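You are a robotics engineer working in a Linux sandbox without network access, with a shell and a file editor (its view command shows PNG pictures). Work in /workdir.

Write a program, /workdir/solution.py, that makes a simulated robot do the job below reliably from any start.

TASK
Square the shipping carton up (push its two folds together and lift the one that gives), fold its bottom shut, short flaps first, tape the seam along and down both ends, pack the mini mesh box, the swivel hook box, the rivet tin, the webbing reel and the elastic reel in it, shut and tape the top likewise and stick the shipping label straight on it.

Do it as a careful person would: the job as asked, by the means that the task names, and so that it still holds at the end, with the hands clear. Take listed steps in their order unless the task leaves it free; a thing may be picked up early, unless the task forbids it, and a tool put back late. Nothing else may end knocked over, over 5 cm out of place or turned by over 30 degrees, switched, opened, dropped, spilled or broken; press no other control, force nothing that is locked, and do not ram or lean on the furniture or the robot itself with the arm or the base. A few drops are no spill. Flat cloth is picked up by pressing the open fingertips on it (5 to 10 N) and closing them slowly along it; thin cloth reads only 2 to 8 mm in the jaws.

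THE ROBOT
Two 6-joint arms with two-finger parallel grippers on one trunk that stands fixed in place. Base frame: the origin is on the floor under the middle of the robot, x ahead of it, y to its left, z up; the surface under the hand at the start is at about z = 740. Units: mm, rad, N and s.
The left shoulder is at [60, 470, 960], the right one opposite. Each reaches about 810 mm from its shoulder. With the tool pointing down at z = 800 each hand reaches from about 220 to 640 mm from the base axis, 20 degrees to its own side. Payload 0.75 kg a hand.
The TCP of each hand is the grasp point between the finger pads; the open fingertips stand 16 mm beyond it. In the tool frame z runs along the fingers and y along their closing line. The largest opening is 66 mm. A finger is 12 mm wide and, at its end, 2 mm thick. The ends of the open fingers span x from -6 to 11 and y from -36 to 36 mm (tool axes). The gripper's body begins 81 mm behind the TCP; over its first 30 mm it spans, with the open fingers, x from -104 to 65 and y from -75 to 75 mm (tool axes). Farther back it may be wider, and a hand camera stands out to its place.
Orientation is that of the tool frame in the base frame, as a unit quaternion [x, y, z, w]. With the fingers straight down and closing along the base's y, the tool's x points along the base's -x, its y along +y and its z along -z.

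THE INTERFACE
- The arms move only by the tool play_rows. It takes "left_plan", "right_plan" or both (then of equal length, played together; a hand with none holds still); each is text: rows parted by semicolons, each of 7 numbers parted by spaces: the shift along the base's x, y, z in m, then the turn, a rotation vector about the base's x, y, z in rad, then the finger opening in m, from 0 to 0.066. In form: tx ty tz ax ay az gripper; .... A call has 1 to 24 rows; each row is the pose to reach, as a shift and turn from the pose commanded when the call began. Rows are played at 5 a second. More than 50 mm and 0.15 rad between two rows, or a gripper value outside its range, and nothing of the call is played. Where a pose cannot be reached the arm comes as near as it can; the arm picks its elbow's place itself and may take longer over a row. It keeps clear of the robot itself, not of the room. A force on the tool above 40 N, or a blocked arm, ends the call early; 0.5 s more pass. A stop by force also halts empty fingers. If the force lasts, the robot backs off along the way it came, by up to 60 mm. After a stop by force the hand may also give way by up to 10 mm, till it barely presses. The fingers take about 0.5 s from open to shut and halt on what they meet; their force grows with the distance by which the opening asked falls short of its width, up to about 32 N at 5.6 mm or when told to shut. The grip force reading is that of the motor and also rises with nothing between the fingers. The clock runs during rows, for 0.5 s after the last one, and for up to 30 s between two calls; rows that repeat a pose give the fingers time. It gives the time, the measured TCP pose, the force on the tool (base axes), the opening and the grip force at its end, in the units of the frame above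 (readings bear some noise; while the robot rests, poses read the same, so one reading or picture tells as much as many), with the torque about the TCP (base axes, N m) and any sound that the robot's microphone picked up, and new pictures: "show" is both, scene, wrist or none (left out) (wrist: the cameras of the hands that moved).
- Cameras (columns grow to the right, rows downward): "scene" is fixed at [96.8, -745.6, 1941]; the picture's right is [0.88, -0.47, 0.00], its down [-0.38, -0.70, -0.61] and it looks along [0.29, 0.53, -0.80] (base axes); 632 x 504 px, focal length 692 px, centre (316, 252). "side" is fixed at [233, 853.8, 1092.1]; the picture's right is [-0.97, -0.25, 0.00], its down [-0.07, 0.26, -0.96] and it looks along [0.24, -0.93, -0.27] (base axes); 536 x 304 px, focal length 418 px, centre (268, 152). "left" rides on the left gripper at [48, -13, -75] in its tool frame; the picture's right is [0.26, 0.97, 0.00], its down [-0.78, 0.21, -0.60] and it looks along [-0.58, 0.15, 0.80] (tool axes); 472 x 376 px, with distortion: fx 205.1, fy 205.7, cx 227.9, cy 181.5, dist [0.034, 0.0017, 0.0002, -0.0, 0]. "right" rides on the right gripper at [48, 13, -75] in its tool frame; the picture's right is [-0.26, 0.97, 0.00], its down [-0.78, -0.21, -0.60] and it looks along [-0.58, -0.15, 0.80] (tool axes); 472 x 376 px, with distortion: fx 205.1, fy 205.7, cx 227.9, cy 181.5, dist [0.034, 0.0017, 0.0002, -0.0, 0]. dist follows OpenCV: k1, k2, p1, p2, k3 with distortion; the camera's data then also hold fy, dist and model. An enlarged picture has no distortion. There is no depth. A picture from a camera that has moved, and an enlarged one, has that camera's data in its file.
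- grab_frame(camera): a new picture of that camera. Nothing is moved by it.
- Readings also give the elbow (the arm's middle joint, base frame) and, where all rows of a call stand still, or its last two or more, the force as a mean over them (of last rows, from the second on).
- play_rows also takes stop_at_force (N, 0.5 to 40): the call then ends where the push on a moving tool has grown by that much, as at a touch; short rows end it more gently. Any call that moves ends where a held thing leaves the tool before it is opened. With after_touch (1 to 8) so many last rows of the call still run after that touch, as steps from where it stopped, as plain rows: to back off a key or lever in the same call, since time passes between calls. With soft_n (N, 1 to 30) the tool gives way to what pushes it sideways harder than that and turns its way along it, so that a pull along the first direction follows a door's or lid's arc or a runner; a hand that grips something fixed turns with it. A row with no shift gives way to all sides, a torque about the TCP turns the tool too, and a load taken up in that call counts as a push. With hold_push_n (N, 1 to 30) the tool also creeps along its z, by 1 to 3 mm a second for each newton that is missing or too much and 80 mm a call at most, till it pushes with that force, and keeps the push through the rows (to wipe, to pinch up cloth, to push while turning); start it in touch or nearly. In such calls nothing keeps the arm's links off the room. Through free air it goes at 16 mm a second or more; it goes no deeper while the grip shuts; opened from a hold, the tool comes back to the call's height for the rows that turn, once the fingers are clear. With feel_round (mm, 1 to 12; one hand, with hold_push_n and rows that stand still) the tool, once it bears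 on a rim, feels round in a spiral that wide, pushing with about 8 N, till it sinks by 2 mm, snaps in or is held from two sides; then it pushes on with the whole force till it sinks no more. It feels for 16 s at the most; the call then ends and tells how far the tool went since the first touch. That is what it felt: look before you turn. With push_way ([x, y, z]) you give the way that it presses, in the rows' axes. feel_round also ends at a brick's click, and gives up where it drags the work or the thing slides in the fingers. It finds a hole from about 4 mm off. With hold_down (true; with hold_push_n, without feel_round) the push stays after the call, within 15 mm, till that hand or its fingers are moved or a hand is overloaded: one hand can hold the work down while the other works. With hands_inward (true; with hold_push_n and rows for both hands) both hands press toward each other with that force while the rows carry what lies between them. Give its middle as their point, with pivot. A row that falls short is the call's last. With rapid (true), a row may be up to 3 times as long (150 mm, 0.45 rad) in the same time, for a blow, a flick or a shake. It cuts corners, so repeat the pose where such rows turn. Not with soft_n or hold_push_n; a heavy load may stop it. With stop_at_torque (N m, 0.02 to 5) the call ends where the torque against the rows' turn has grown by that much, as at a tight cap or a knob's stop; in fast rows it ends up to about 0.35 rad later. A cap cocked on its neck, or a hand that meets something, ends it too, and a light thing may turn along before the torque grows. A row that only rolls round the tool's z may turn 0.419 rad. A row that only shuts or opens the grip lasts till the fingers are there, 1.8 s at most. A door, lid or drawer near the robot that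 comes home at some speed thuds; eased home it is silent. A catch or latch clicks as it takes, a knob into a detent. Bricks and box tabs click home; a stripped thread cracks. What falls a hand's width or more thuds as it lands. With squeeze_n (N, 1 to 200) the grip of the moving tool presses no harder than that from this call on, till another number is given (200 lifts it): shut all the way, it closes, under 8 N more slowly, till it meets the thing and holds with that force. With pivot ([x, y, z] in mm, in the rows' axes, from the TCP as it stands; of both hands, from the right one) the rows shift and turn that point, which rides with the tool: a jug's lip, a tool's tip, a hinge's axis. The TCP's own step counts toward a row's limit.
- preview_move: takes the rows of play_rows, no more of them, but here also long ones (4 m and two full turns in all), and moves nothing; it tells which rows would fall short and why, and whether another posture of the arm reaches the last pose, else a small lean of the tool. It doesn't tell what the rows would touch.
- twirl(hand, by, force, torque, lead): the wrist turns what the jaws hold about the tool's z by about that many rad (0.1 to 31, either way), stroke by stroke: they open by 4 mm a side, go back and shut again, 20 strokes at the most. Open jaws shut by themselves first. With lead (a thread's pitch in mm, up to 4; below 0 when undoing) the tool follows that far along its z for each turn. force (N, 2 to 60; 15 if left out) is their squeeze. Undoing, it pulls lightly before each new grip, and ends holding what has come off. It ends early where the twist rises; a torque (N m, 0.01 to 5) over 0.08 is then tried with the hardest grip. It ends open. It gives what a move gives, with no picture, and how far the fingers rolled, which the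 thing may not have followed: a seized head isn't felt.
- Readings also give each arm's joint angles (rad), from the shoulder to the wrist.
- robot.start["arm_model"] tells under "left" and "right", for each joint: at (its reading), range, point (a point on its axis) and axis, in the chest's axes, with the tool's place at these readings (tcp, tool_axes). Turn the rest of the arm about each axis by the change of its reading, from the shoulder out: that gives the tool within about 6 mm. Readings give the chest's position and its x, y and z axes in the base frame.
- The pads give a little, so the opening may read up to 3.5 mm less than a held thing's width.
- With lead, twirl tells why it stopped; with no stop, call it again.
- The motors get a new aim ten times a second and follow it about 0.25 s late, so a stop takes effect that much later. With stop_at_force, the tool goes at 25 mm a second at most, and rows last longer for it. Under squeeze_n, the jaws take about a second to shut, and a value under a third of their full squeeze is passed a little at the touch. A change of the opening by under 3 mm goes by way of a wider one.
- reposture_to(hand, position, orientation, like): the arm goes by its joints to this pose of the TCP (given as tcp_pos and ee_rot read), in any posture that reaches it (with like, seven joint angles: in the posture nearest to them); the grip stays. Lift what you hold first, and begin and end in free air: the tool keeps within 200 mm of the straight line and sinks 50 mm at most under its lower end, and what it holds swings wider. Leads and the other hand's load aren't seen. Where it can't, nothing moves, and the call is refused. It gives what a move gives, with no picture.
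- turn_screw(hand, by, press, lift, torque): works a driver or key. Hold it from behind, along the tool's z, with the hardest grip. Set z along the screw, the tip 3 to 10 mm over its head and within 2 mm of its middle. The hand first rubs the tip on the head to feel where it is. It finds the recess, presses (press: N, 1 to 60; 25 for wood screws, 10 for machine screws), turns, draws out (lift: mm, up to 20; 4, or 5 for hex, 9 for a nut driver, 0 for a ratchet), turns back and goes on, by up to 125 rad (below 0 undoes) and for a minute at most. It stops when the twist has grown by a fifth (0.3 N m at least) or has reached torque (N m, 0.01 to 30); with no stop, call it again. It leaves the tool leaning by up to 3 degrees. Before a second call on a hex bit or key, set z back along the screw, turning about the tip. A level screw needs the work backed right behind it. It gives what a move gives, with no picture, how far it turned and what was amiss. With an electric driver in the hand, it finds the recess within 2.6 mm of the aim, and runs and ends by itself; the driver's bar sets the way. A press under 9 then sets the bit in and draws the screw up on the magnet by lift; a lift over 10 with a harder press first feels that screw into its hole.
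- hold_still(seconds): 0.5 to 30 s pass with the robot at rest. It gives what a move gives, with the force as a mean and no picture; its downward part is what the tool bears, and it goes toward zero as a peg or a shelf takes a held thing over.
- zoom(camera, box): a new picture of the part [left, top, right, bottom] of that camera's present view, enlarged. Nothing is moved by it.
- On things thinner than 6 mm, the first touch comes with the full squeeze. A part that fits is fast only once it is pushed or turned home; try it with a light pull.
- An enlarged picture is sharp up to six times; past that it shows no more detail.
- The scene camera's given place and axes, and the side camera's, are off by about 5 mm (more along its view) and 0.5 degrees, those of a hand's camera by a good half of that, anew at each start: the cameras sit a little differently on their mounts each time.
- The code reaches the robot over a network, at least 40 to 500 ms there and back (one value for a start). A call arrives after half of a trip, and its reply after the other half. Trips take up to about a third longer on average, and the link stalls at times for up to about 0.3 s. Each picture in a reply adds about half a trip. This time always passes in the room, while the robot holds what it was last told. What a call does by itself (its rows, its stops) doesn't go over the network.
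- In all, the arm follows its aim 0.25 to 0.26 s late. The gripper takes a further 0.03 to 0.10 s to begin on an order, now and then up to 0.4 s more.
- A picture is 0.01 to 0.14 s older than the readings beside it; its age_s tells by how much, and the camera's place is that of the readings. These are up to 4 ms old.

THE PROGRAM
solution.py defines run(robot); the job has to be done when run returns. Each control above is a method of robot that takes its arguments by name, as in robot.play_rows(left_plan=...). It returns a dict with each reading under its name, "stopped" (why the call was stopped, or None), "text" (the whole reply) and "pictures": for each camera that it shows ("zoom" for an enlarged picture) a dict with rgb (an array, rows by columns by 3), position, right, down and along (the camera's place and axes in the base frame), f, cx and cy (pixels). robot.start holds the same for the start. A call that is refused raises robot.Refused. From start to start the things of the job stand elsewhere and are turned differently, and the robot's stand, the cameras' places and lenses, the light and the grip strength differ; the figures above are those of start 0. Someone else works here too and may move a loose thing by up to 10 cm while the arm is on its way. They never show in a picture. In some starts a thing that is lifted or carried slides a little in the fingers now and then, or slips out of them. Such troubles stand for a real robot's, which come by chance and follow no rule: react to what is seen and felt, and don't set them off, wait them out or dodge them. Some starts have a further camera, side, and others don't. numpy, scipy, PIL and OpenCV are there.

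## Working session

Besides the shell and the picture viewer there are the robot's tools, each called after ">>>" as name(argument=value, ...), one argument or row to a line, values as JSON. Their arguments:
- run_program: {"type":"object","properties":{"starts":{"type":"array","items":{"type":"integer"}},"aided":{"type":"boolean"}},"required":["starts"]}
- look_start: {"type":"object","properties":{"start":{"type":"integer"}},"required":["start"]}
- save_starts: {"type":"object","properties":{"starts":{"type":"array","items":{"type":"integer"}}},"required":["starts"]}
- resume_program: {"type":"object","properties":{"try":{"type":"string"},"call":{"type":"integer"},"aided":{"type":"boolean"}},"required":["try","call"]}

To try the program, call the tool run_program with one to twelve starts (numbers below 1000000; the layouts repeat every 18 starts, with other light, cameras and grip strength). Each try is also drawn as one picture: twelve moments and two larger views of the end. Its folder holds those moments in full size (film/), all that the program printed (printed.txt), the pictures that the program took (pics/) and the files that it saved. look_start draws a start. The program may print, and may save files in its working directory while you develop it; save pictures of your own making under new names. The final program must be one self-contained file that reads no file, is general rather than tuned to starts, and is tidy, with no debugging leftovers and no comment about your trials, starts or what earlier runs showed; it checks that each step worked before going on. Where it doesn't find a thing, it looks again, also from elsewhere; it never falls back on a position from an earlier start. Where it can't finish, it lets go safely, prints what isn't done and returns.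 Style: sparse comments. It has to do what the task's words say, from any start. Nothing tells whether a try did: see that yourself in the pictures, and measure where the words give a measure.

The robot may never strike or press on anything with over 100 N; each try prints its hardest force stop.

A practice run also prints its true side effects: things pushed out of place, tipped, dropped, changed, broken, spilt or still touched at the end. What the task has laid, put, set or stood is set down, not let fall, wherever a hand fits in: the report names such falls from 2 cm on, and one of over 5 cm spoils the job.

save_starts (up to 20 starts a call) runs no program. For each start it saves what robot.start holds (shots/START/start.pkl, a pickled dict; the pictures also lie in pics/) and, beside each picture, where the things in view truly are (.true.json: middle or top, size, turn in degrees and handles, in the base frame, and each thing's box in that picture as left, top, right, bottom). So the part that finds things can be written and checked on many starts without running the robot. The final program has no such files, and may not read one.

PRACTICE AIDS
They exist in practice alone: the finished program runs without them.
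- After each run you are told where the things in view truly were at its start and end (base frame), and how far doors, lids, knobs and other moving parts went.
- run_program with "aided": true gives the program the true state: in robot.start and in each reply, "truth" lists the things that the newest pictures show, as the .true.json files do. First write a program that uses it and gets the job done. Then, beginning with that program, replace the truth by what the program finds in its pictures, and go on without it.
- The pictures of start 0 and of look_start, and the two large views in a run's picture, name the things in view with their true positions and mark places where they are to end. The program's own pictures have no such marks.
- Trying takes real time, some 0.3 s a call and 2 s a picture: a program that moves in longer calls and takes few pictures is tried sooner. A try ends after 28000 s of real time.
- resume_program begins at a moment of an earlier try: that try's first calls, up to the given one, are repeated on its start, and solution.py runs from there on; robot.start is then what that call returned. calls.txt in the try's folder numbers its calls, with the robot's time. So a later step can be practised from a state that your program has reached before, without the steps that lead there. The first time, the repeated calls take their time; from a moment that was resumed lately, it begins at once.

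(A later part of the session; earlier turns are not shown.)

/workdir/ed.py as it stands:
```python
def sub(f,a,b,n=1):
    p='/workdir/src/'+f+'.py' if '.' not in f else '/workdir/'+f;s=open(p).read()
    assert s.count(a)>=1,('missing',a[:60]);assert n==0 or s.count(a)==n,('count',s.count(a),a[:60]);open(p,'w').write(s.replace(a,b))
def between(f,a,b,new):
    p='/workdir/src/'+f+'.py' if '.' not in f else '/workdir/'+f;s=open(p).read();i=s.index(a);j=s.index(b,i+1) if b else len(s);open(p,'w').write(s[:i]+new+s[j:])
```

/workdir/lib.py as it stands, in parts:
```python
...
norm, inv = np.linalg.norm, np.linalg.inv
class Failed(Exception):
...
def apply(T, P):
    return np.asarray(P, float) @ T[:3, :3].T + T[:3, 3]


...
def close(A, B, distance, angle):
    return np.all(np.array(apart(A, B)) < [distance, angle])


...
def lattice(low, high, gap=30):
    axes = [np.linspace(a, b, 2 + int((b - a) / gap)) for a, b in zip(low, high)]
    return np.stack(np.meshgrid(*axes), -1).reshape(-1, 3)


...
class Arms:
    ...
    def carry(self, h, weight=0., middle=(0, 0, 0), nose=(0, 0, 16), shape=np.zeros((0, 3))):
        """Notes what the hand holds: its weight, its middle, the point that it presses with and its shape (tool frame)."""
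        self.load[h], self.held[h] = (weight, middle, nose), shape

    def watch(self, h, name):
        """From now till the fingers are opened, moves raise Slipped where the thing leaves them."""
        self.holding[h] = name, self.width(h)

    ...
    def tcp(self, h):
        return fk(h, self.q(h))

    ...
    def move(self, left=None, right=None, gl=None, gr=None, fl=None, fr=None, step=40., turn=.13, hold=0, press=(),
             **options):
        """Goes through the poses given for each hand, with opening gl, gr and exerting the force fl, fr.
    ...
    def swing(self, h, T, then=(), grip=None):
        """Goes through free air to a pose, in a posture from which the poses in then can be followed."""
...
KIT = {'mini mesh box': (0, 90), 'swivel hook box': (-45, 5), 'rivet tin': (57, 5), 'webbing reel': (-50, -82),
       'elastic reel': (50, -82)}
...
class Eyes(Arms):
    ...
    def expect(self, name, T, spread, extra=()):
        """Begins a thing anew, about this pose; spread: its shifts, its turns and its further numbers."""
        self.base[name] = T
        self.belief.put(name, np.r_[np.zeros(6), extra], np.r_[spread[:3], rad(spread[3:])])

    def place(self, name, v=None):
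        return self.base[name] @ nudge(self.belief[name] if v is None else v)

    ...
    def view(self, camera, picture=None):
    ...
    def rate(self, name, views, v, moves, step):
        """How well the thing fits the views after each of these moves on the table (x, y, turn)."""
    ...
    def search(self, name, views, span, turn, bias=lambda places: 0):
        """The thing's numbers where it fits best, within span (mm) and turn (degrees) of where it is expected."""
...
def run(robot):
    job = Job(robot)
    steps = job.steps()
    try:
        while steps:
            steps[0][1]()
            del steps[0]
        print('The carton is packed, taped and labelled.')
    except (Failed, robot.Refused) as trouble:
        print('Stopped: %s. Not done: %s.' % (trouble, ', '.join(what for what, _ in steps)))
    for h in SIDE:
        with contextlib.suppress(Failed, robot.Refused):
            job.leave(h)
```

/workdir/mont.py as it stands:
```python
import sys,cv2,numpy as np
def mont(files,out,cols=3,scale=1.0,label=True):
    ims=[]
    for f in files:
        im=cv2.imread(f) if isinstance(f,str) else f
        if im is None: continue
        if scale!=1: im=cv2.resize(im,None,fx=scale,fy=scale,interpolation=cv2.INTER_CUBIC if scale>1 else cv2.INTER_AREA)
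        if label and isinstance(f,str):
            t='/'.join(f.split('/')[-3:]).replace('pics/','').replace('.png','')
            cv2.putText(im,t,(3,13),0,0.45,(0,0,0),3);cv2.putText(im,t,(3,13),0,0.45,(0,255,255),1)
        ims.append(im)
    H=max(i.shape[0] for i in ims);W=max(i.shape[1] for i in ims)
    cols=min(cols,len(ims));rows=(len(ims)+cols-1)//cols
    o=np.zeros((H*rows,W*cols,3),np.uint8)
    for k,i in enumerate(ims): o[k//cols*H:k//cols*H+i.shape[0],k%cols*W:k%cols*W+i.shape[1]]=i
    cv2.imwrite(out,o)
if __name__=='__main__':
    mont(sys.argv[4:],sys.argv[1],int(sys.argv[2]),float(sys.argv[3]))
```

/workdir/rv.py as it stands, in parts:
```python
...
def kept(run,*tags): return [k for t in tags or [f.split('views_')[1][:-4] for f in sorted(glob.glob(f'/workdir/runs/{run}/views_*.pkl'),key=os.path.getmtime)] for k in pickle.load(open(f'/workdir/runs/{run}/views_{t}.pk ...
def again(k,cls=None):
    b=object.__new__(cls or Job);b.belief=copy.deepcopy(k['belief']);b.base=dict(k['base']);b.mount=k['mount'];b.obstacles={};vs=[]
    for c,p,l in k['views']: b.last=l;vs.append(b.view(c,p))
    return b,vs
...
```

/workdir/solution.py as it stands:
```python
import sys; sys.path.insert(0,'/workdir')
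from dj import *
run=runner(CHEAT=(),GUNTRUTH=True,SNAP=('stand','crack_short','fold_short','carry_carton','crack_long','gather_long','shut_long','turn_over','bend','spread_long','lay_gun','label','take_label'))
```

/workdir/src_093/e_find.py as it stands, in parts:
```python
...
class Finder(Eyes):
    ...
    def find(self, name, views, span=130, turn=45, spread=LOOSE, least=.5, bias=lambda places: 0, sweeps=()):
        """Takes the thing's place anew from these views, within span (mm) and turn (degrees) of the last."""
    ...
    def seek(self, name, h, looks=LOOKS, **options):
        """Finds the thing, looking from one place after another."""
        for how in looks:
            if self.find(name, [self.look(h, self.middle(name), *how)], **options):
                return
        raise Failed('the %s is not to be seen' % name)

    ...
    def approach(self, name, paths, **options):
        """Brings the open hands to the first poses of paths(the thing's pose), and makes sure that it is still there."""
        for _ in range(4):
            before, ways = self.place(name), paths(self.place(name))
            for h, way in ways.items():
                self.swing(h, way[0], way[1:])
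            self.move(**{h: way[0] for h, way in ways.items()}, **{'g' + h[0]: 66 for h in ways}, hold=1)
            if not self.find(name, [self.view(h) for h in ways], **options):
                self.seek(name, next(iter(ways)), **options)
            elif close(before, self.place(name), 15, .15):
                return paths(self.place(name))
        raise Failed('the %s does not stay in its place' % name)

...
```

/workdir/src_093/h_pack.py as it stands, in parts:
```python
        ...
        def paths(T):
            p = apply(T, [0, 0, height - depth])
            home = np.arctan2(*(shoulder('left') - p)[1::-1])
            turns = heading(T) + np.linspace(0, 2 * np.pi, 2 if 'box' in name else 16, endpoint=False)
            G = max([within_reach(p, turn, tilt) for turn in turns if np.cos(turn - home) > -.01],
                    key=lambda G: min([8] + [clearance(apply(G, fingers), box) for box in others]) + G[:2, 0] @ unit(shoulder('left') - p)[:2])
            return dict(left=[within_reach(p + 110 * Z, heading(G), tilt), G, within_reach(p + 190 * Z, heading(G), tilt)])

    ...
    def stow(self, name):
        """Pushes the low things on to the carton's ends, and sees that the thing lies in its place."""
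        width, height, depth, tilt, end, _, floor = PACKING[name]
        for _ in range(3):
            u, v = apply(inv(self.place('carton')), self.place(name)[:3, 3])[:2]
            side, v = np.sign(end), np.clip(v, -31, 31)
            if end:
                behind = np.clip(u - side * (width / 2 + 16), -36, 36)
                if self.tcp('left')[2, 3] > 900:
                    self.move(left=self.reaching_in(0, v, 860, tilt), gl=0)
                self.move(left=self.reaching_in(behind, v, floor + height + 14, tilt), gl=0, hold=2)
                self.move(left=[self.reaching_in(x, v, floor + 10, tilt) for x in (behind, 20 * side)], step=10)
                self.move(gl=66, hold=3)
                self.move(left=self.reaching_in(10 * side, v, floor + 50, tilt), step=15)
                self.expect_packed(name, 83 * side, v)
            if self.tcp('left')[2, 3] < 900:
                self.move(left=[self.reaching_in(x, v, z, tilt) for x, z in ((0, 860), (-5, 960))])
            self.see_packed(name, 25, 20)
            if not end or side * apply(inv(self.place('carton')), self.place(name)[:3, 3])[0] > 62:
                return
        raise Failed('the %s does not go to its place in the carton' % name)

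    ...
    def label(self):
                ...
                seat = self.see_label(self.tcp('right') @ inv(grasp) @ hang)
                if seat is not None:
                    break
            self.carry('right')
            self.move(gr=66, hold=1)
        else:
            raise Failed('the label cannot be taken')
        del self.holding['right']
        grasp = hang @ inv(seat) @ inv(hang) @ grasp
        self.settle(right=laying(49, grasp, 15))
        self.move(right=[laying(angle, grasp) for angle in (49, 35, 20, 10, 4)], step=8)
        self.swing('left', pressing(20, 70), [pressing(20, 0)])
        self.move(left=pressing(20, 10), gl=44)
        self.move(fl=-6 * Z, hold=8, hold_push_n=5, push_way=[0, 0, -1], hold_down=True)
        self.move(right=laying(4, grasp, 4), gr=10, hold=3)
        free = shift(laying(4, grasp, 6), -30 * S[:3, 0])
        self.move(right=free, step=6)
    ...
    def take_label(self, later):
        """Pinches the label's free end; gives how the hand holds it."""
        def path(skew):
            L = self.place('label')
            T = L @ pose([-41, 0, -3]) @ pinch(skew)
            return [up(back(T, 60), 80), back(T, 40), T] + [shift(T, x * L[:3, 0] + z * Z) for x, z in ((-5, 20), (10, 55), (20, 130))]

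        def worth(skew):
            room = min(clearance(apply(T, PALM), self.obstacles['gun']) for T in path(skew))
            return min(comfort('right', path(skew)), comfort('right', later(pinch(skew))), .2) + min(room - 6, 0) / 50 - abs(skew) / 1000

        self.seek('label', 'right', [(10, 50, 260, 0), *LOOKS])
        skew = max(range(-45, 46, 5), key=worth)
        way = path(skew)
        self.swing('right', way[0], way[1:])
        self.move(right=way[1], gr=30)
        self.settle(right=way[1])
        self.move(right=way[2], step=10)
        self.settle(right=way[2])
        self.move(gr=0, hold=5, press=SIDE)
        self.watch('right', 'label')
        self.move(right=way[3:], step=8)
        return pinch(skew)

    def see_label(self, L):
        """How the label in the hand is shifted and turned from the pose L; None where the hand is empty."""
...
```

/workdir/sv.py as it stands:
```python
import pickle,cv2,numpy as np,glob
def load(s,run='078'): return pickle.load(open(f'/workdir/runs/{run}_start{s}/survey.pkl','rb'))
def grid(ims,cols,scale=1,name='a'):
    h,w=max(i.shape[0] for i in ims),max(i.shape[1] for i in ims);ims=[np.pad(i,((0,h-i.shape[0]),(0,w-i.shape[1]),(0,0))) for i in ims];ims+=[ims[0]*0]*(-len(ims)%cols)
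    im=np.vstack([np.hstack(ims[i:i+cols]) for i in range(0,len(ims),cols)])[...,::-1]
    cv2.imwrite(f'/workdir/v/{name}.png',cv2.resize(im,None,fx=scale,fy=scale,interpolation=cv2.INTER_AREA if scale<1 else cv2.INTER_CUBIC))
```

```bash
cd /workdir; grep -B8 -A6 SLIP runs/093_start34/log.txt | cut -c1-220
```

```text
MARK 10 t 1054.0 real 1061 cpu 36 BTF=-43 C[299 -74 792] y145 t90 W=88 FTF=-43 
   see_carton:1332 find carton left+right 0.87 at[347.   1.] err[ 3.1 -0.9  0. ] -0.0 v[ -2.  85. -43.  87. -44.  92.] true[ -2.  84. -43.  86. -43.  90.]
MARK 11 t 1143.0 real 1133 cpu 39 BTF=-43 C[300 -72 792] y145 t90 W=88 FTF=-43 LTF=86 RTF=84 
   see_carton:1332 find carton left+right 0.88 at[348.  -0.] err[ 2.4 -1.5  0. ] -0.4 v[-1. 84. 33. 87. 15. 94.] true[-1. 84. 32. 86. 16. 90.]
   see_carton:1332 find carton left+right 0.89 at[348.  -0.] err[ 2.3 -1.5  0. ] -0.4 v[-1. 84. 33. 87. 15. 95.] true[-1. 84. 32. 86. 16. 90.]
MARK 12 t 1193.9 real 1171 cpu 41 BTF=16 C[299 -72 792] y145 t90 W=89 FTF=32 LTF=86 RTF=84 
   see_carton:1332 find carton right 0.72 at[348.  -0.] err[-0.5  0.3  0. ] 0.1 v[-1. 83. 89. 86. 92. 95.] true[-1. 90. 90. 90. 89. 90.]
!! approach:1012 find gun right 0.96 at[ 607. -469.] err[7.8 8.6 0. ] 1.4
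!! SLIP 1280.4 <genexpr>:1632 the tape gun has slipped out of the hand None
!! seek:991 find gun right 0.50 at[ 642. -271.] err[  38.5 -123.     0. ] -20.1
lib.py", line 1536, in seal / lib.py", line 1570, in fetch_gun / lib.py", line 1588, in keeping_gun / lib.py", line 1607, in take_gun / lib.py", line 1010, in approach / lib.py", line 473, in swing / lib.Failed: the righ
```

```bash
cd /workdir; python3 - <<'E'
import json,glob
for f in sorted(glob.glob('shots/*/pics/*.true.json'))[:60]:
    t=json.load(open(f))
    it=t if isinstance(t,list) else t.get('things',t)
    s=json.dumps(t)
    if 'label' in s:
        for x in (it if isinstance(it,list) else it.values()):
            if 'label' in json.dumps(x): print(x)
        break
E
grep -H -i "held thing left" runs/{010_start12,046_start13,083_start16,088_start12,093_start19}/log.txt | cut -c1-250; cat lb.py | head -40
```

```text
{'name': 'shipping label', 'centre': [636.0, -415.0, 815.0], 'size': [76.0, 114.0, 0.0], 'yaw': -95.0, 'tilt': 0, 'foot_top_z': [814.0, 816.0]}
runs/010_start12/log.txt:STOP stopped in row 11 (right hand): the held thing left the tool; the commanded pose is now the measured one
runs/046_start13/log.txt:STOP 94.7 stopped in row 3 (right hand): the held thing left the tool; the commanded pose is now the measured one
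runs/083_start16/log.txt:STOP 104.8 stopped in row 4 (left hand): the held thing left the tool; the commanded pose is now the measured o (array([512., 391., 767.]), [0.03, 0.67, 1.65, 0.46, 0.87, -0.32])
runs/083_start16/log.txt:STOP 383.1 stopped in row 12 (right hand): the held thing left the tool; the commanded pose is now the measured (array([396., -86., 944.]), [0.82, 0.32, 1.57, 0.1, 0.87, 0.16])
runs/088_start12/log.txt:STOP 92.1 stopped in row 1 (left hand): the held thing left the tool; the commanded pose is now the measured o (array([433., 568., 775.]), [-0.43, 0.53, 1.9, 0.46, 0.87, -0.65])
runs/093_start19/log.txt:STOP 100.6 stopped in row 19 (left hand): the held thing left the tool; the commanded pose is now the measured  (array([375., 513., 767.]), [-0.35, 0.39, 2.23, 0.59, 0.65, -0.62])
from pk import *
def lframe(t): return pose(t['centre'],Rz(rad(t['yaw']+90)))
def pinchL(L,s,p,k=1,sk=0,z=0):
    """L: x from the free end into the feeder; tips s over the end"""
    R=frame([np.cos(rad(p)),0,-np.sin(rad(p))],k*np.array([np.sin(rad(p)),0,np.cos(rad(p))]))@Ry(rad(sk)*k)
    return L@tips([-57+s,0,z],R)
def see(b,tag,r=90):
    p=apply(b.tcp('right'),[0,0,45]);b.watch=['label'];b.snap(tag,['scene','right']);b.zoomat('scene',p,r);b.st(['right'])
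def takelabel(b,L,s=16):
    x=L[:3,0];k=-1
    T=pinchL(L,s,40,k,z=-3)
    b.swing('right',up(back(T,60),80),[back(T,40),T]);b.move(right=back(T,40),gr=30);b.settle(right=back(T,40))
    b.move(right=T,step=10);b.settle(right=T);b.move(gr=0,hold=5,press=both);see(b,'shut',60)
    b.move(right=[shift(T,-5*x+20*Z),shift(T,10*x+55*Z),shift(T,20*x+130*Z)],step=8);return k
def stick(b,K,k,s=8):
    S=K@pose([-10,-45,4],Rz(np.pi));n=114-s
    at=lambda a,p=40,z=0:pinchL(S@pose([114-s-n*np.cos(rad(a)),0,n*np.sin(rad(a))+z]),s,p,k)
    P=lambda x,z:S@touch([x,0,z],Z,lean(30,180),-Y)
    b.swing('right',at(49,z=40),[at(49),at(4)]);b.settle(right=at(49,z=15))
    b.move(right=[at(a) for a in (49,35,20,10,4)],step=8)
    b.swing('left',P(20,70),[P(20,0)]);b.move(left=P(20,10),gl=44);b.move(fl=-6*Z,hold=8,hold_push_n=5,push_way=[0,0,-1],hold_down=True)
    b.move(right=up(at(4),4),gr=10,hold=3);b.move(right=shift(up(at(4),6),-30*S[:3,0]),step=6);b.carry('right');b.move(right=shift(up(at(4),50),-30*S[:3,0]-60*K[:3,1]));b.move(right=shift(b.goal['right'],[-60,-150,50]))
    b.zoomat('scene',S[:3,3],90)
    for x in (-45,-15,48):
        b.move(left=up(b.tcp('left'),18),fl=0);b.move(left=[P(x,22),P(x,7)]);b.move(fl=-6*Z,hold=6,hold_push_n=5,push_way=[0,0,-1]);b.snap(x);b.zoomat('scene',S[:3,3],90)
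    b.move(left=up(b.tcp('left'),90),fl=0);b.zoomat('scene',S[:3,3],90);b.zoomat('side',S[:3,3],90);log(b.T['label'],S[:3,3],deg(heading(S)))
```

```bash
cd /workdir; grep -A12 "MARK 14" runs/095_start35/log.txt | cut -c1-200; grep -E "kit" runs/095_start35/log.txt | cut -c1-200; ls runs/095_start35/pics | tail -12; cat rv.py
```

```text
MARK 14 t 1531.9 real 2001 cpu 48 C[297 -74 792] y145 t90 W=89 
!! approach:1013 find tray left 0.70 at[362. 403.] err[80.2 40.4  0. ] 39.2
   approach:1013 find tray left 0.78 at[362. 403.] err[5.5 3.3 0. ] -1.1
!! approach:1013 find tray left 0.73 at[362. 403.] err[92.1 31.7  0. ] 38.1
!! approach:1013 find tray left 0.79 at[362. 403.] err[7.8 4.6 0. ] -1.5
lib.py", line 1893, in return_tray / lib.py", line 1188, in slide / lib.py", line 1017, in approach / lib.Failed: the tray does not stay in its place / 
   discover:1000 find kit left 0.92 at[361. 310.] err[-1.5 -2.2  0. ] -0.7
   discover:1001 locate kit left 0.94 at[361. 310.] err[1.4 1.6 0. ] -1.4
   discover:1001 locate kit left 0.95 at[361. 310.] err[3.2 2.  0. ] -0.5
   discover:1001 locate kit left 0.98 at[361. 310.] err[3.5 3.  0. ] 0.2
   approach:1013 find kit left 0.90 at[361. 310.] err[2.6 0.6 0. ] 0.3
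   seek:992 find kit left 0.97 at[362. 403.] err[3.7 0.1 0. ] 0.4
984_left.json
984_left.png
986_right.json
986_right.png
988_right.json
988_right.png
990_right.json
990_right.png
993_right.json
993_right.png
994_left.json
994_left.png
"""replay of saved finds: ks=kept('084_start13','x'); b,views=again(ks[i])"""
from vt import *
import copy
def kept(run,*tags): return [k for t in tags or [f.split('views_')[1][:-4] for f in sorted(glob.glob(f'/workdir/runs/{run}/views_*.pkl'),key=os.path.getmtime)] for k in pickle.load(open(f'/workdir/runs/{run}/views_{t}.pkl','rb'))]
def again(k,cls=None):
    b=object.__new__(cls or Job);b.belief=copy.deepcopy(k['belief']);b.base=dict(k['base']);b.mount=k['mount'];b.obstacles={};vs=[]
    for c,p,l in k['views']: b.last=l;vs.append(b.view(c,p))
    return b,vs
def at_truth(b,k):
    T,e=k['true'];b.expect(k['name'],T,[0]*(6+len(e)),np.nan_to_num(e))
```

```bash
cd /workdir; cat vt.py; grep -A14 "def draw" vt.py rv.py | head -40; d=runs/095_start35; ls $d/pics/*left.png | sort -t/ -k4 -n | tail -4; python3 mont.py v/a.png 4 1 $(ls $d/pics/*left.png | sort -t/ -k4 -n | tail -4)
```

```text
"""offline vision helpers"""
from dev import *
from sv import *
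class Fake:
    def __init__(s,start): s.start=start
S0=pickle.load(open('/workdir/shots/13/start.pkl','rb'))
M0={h:inv(pose(S0[h+'_tcp_pos'],Rotation.from_quat(S0[h+'_ee_rot']).as_matrix()))@camera_pose(S0['pictures'][h]) for h in SIDE}
def start_of(D):
    if 'left_joint angles' not in D[0]['last']:
        last={h+'_grip_width':66 for h in SIDE}
        for k,o in enumerate(D):
            if k in(4,9): last['left_joint angles']=D[3 if k==4 else 0]['last']['left_joint angles']
            for h in SIDE:
                if h in o['pics']: last[h+'_joint angles']=np.insert(ik(h,camera_pose(o['pics'][h])@inv(M0[h])),2,0)
            o['last']=dict(last)
    return dict(D[0]['last'],pictures=D[0]['pics'])
def at(b,o,*cams):
    b.last=o['last'];return [b.view(c,o['pics'][c]) for c in (cams or o['pics'])]
def draw(b,v,names,k=2,crop=None):
    im=cv2.resize(v.rgb,None,fx=k,fy=k,interpolation=cv2.INTER_CUBIC);m=cv2.resize(v.free,None,fx=k,fy=k)==0;im[m]=im[m]*.6+[80,0,80];C=b.eye(v)
    for n in names:
        s=b.shape(n)
        for a in v.project(C,s.edges[v.visible(C,s)]): cv2.line(im,*[tuple(((x+.5)*k*8-4).astype(int).tolist()) for x in a],(0,255,0),1,cv2.LINE_AA,3)
    return im[:crop]
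def ortho(b,v,T,x0,x1,y0,y1,z,k=3,g=20):
    Xs,Ys=np.meshgrid(np.arange(x0,x1,1/k),np.arange(y1,y0,-1/k));uv=v.project(b.eye(v),apply(T,np.dstack([Xs,Ys,0*Xs+z])))
    im=cv2.remap(v.rgb,uv.astype(np.float32),None,cv2.INTER_CUBIC)
    for x in range(-600,600,g):
        for y in range(-600,600,g): cv2.circle(im,(int((x-x0)*k),int((y1-y)*k)),3 if x%100==0 and y%100==0 else 1,(0,255,0),-1)
    return im
def truth(o,n):
    T=o['truth']
    if n=='gun': g=T['blue tape gun'];return pose([*g['centre'][:2],769],Rz(rad(g['yaw'])))@pose([141.5,-50.5,0])
    if n=='label': t=T[n];return pose(t['centre'],Rz(rad(t['yaw']+90)))
    if n=='carton': t=T[n];return flat(*t['centre'][:2],rad(t['yaw']))
    t=T[n];return flat(*t['centre'][:2],rad(t['yaw']),744)
def calibrated(s):
    D=load(s);b=Eyes(Fake(start_of(D)));ok=[b.sight_fingers(h,D[0]['pics'][h]) for h in SIDE]
    v,=at(b,D[0],'left');b.expect('kit',flat(530,350,0),[0]*6);T=b.place('kit',b.search('kit',[v],230,180))
    b.expect('tray',T,[30,30,0,0,0,10])
    for n,p in KIT.items(): b.expect(n,T@pose([*p,4]),[30,30,0,0,0,10*('box' in n)])
    for k in (0,1,2,3): ok.append(b.locate_kit(at(b,D[k],'left')[0],45 if k else 5,8))
    v,=at(b,D[0],'right')
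    for n,T,span,turn in (('gun',flat(550,-420,0,769),200,60),('label',flat(660,-370,0,815),160,60)):
        b.expect(n,T,[0]*6);b.expect(n,b.place(n,b.search(n,[v],span,turn)),[30,30,0,0,0,10]);ok.append(b.attempt([n],[v]))
    for k,n in ((4,'gun'),(5,'gun'),(6,'label'),(7,'gun')): ok.append(b.locate(n,at(b,D[k]),40,8))
    return D,b,ok
vt.py:def draw(b,v,names,k=2,crop=None):
vt.py-    im=cv2.resize(v.rgb,None,fx=k,fy=k,interpolation=cv2.INTER_CUBIC);m=cv2.resize(v.free,None,fx=k,fy=k)==0;im[m]=im[m]*.6+[80,0,80];C=b.eye(v)
vt.py-    for n in names:
vt.py-        s=b.shape(n)
vt.py-        for a in v.project(C,s.edges[v.visible(C,s)]): cv2.line(im,*[tuple(((x+.5)*k*8-4).astype(int).tolist()) for x in a],(0,255,0),1,cv2.LINE_AA,3)
vt.py-    return im[:crop]
vt.py-def ortho(b,v,T,x0,x1,y0,y1,z,k=3,g=20):
vt.py-    Xs,Ys=np.meshgrid(np.arange(x0,x1,1/k),np.arange(y1,y0,-1/k));uv=v.project(b.eye(v),apply(T,np.dstack([Xs,Ys,0*Xs+z])))
vt.py-    im=cv2.remap(v.rgb,uv.astype(np.float32),None,cv2.INTER_CUBIC)
vt.py-    for x in range(-600,600,g):
vt.py-        for y in range(-600,600,g): cv2.circle(im,(int((x-x0)*k),int((y1-y)*k)),3 if x%100==0 and y%100==0 else 1,(0,255,0),-1)
vt.py-    return im
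vt.py-def truth(o,n):
vt.py-    T=o['truth']
vt.py-    if n=='gun': g=T['blue tape gun'];return pose([*g['centre'][:2],769],Rz(rad(g['yaw'])))@pose([141.5,-50.5,0])
runs/095_start35/pics/1128_left.png
runs/095_start35/pics/1131_left.png
runs/095_start35/pics/1134_left.png
runs/095_start35/pics/1137_left.png
```

View /workdir/v/a.png

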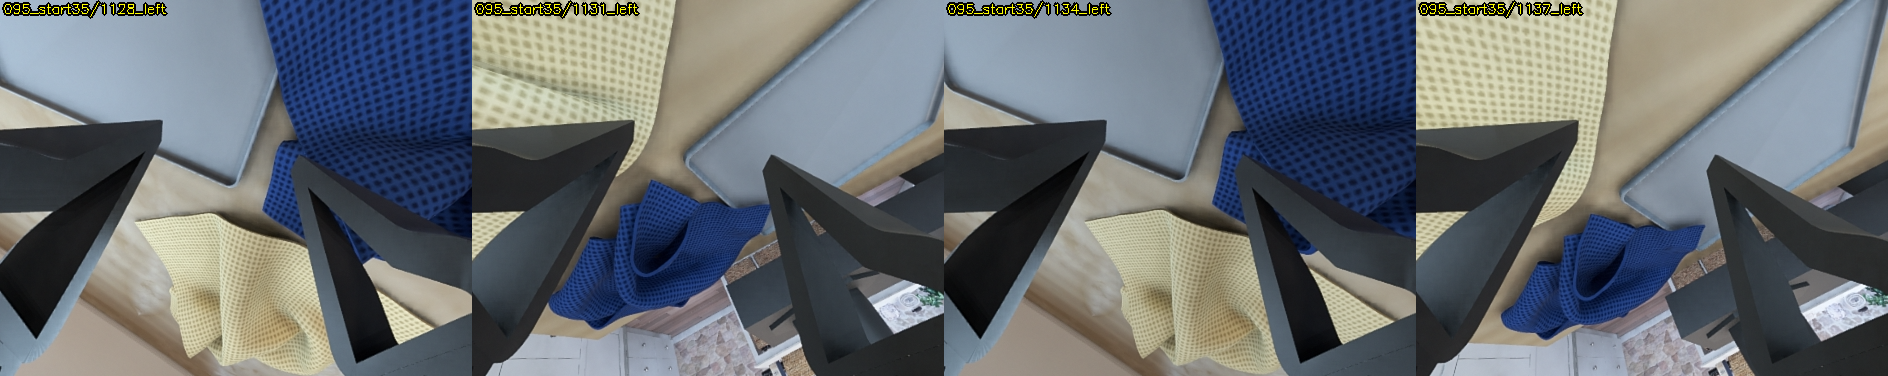

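```bash
cd /workdir; cat > t.py <<'E'
from rv import *
for run in sorted(glob.glob('runs/09[35]*')):
    run=run[5:]
    try: ks=kept(run)
    except Exception as e: continue
    for k in ks:
        if k['name'] in('tray','kit') and k['at'].startswith('approach'):
            b,vs=again(k);n=k['name'];T=b.place(n);b.expect(n,T,LOOSE)
            o=[]
            for span,turn in((130,45),(15,6)):
                v=b.search(n,vs,span,turn);P=b.place(n,v)
                o.append('%.2f d%.0f'%(b.rate(n,vs,v,np.zeros((1,3)),3)[0],norm((P-k['true'][0])[:2,3])))
            print(run,n,o)
E
python3 t.py
```

```text
093_start19 kit ['0.36 d11', '0.38 d10']
093_start19 kit ['0.36 d9', '0.36 d9']
093_start21 kit ['0.39 d3', '0.40 d3']
093_start26 kit ['0.61 d4', '0.61 d4']
093_start26 tray ['0.41 d7', '0.41 d6']
093_start29 kit ['0.22 d7', '0.22 d8']
093_start30 kit ['0.37 d8', '0.38 d8']
093_start30 tray ['0.47 d8', '0.47 d8']
093_start31 kit ['0.51 d11', '0.51 d10']
093_start32 kit ['0.33 d10', '0.34 d10']
093_start33 kit ['0.43 d7', '0.43 d7']
093_start33 tray ['0.32 d10', '0.32 d9']
093_start34 kit ['0.36 d3', '0.36 d1']
093_start35 kit ['0.33 d2', '0.34 d2']
093_start5 kit ['0.23 d5', '0.23 d5']
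093_start5 tray ['0.49 d3', '0.52 d13']
095_start19 kit ['0.36 d10', '0.36 d10']
095_start21 kit ['0.64 d4', '0.64 d4']
095_start21 tray ['0.76 d2', '0.76 d2']
095_start29 kit ['0.22 d8', '0.23 d7']
095_start29 tray ['0.42 d5', '0.42 d6']
095_start31 kit ['0.51 d11', '0.51 d10']
095_start32 kit ['0.32 d10', '0.32 d10']
095_start32 tray ['0.39 d11', '0.39 d10']
095_start35 kit ['0.33 d2', '0.33 d2']
095_start35 tray ['0.37 d89', '0.25 d10']
095_start35 tray ['0.49 d6', '0.14 d104']
095_start35 tray ['0.34 d96', '0.27 d7']
095_start35 tray ['0.57 d9', '0.20 d77']
095_start36 kit ['0.37 d4', '0.37 d4']
095_start36 tray ['0.47 d7', '0.48 d20']
095_start38 kit ['0.34 d3', '0.34 d3']
095_start38 tray ['0.71 d3', '0.72 d3']
095_start40 kit ['0.62 d2', '0.62 d2']
095_start40 tray ['0.40 d1', '0.40 d3']
095_start42 kit ['0.37 d3', '0.37 d3']
095_start42 tray ['0.71 d3', '0.72 d4']
095_start45 kit ['0.40 d1', '0.40 d1']
095_start45 tray ['0.39 d1', '0.39 d1']
095_start46 kit ['0.46 d3', '0.47 d5']
095_start46 tray ['0.59 d5', '0.59 d5']
```

```bash
cd /workdir; cat ed.py; cat > t.py <<'E'
from ed import *
between('e_find',"        for _ in range(4):\n            before, ways","        raise Failed('the %s does not stay","""        narrow = {}
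        for _ in range(4):
            before, ways = self.place(name), paths(self.place(name))
            for h, way in ways.items():
                self.swing(h, way[0], way[1:])
            self.move(**{h: way[0] for h, way in ways.items()}, **{'g' + h[0]: 66 for h in ways}, hold=1)
            found = self.find(name, [self.view(h) for h in ways], **{**options, **narrow})
            if (found or narrow) and close(before, self.place(name), 15, .15):
                return paths(self.place(name))
            if not found or name not in KIT:
                self.seek(name, next(iter(ways)), **options)
            narrow = dict(span=12, turn=5) if close(before, self.place(name), 15, .15) else {}
""")
between('h_pack',"        for _ in range(3):\n            with contextlib.suppress(Slipped):","        grasp = hang @","""        for _ in range(3):
            grasp = self.take_label(way)
            self.carry('right', shape=apply(inv(grasp) @ hang, lattice([0, -38, 0], [100, 38, 0])))
            self.swing('right', way(grasp)[0], way(grasp)[1:])
            seat = self.see_label(self.tcp('right') @ inv(grasp) @ hang)
            if seat is not None:
                break
            self.carry('right')
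        else:
            raise Failed('the label cannot be taken')
""")
sub('h_pack',"        self.watch('right', 'label')\n","")
sub('z_run',"except (Failed, robot.Refused) as trouble","except Exception as trouble")
sub('z_run',"suppress(Failed, robot.Refused)","suppress(Exception)")
E
python3 t.py; python3 build.py; grep -n "def approach" -A20 src/e_find.py | head -30; grep -n "def label" -A28 src/h_pack.py; cat build.py
```

```text
def sub(f,a,b,n=1):
    p='/workdir/src/'+f+'.py' if '.' not in f else '/workdir/'+f;s=open(p).read()
    assert s.count(a)>=1,('missing',a[:60]);assert n==0 or s.count(a)==n,('count',s.count(a),a[:60]);open(p,'w').write(s.replace(a,b))
def between(f,a,b,new):
    p='/workdir/src/'+f+'.py' if '.' not in f else '/workdir/'+f;s=open(p).read();i=s.index(a);j=s.index(b,i+1) if b else len(s);open(p,'w').write(s[:i]+new+s[j:])
63:    def approach(self, name, paths, **options):
64-        """Brings the open hands to the first poses of paths(the thing's pose), and makes sure that it is still there."""
65-        narrow = {}
66-        for _ in range(4):
67-            before, ways = self.place(name), paths(self.place(name))
68-            for h, way in ways.items():
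69-                self.swing(h, way[0], way[1:])
70-            self.move(**{h: way[0] for h, way in ways.items()}, **{'g' + h[0]: 66 for h in ways}, hold=1)
71-            found = self.find(name, [self.view(h) for h in ways], **{**options, **narrow})
72-            if (found or narrow) and close(before, self.place(name), 15, .15):
73-                return paths(self.place(name))
74-            if not found or name not in KIT:
75-                self.seek(name, next(iter(ways)), **options)
76-            narrow = dict(span=12, turn=5) if close(before, self.place(name), 15, .15) else {}
77-        raise Failed('the %s does not stay in its place' % name)
78-
79-    def feel(self, poses, depth=6):
80-        """Lowers the hands onto what lies at these poses; gives how much higher it is."""
81-        self.move(**{h: up(T, 12) for h, T in poses.items()}, step=15)
82-        self.settle(**{h: up(T, 12) for h, T in poses.items()})
83-        self.move(**{h: up(T, -depth) for h, T in poses.items()}, step=6, press=poses)
137:    def label(self):
138-        K = self.place('carton')
139-        S, hang = K @ pose([-10, -42, 4], Rz(np.pi)), pose(R=Ry(rad(49)))
140-
141-        def laying(angle, grasp, z=0):
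142-            return S @ pose([57 - 106 * np.cos(rad(angle)), 0, 106 * np.sin(rad(angle)) + z]) @ grasp
143-
144-        def way(grasp):
145-            return [laying(49, grasp, 40), laying(49, grasp), laying(4, grasp)]
146-
147-        def pressing(x, z):
148-            return S @ touch([x, 0, z], Z, lean(30, 180), -Y)
149-
150-        for _ in range(3):
151-            grasp = self.take_label(way)
152-            self.carry('right', shape=apply(inv(grasp) @ hang, lattice([0, -38, 0], [100, 38, 0])))
153-            self.swing('right', way(grasp)[0], way(grasp)[1:])
154-            seat = self.see_label(self.tcp('right') @ inv(grasp) @ hang)
155-            if seat is not None:
156-                break
157-            self.carry('right')
158-        else:
159-            raise Failed('the label cannot be taken')
160-        grasp = hang @ inv(seat) @ inv(hang) @ grasp
161-        self.settle(right=laying(49, grasp, 15))
162-        self.move(right=[laying(angle, grasp) for angle in (49, 35, 20, 10, 4)], step=8)
163-        self.swing('left', pressing(20, 70), [pressing(20, 0)])
164-        self.move(left=pressing(20, 10), gl=44)
165-        self.move(fl=-6 * Z, hold=8, hold_push_n=5, push_way=[0, 0, -1], hold_down=True)
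import glob,sys
src=''.join(open(f).read() for f in sorted(glob.glob('/workdir/src/*.py')))
open('/workdir/lib.py','w').write(src)
if len(sys.argv)>1: open('/workdir/solution.py','w').write(src)
```

```bash
cd /workdir; python3 build.py x; python3 dry.py 0 5 2>&1 | tail -5; rm -rf src_096; cp -r src src_096
```

```text
  reach 535  reach 548  ! bear:1694 rub:1688 {'rplat': 12}
  ! stroke:1739 rub:1688 {'rplat': -18}
  ! stroke:1740 rub:1688 {'rplat': -14}
  stretch {('r', 'crack_short', 1384): 574, ('r', 'crack_short', 1389): 578, ('r', 'swing', 469): 574, ('r', 'fold_short', 1364): 573, ('r', 'fold_short', 1367): 576, ('r', 'look', 958): 576, ('r', 'lay_gun', 1754): 576}
5 t 1189 calls 521 tray [0. 0.]
```

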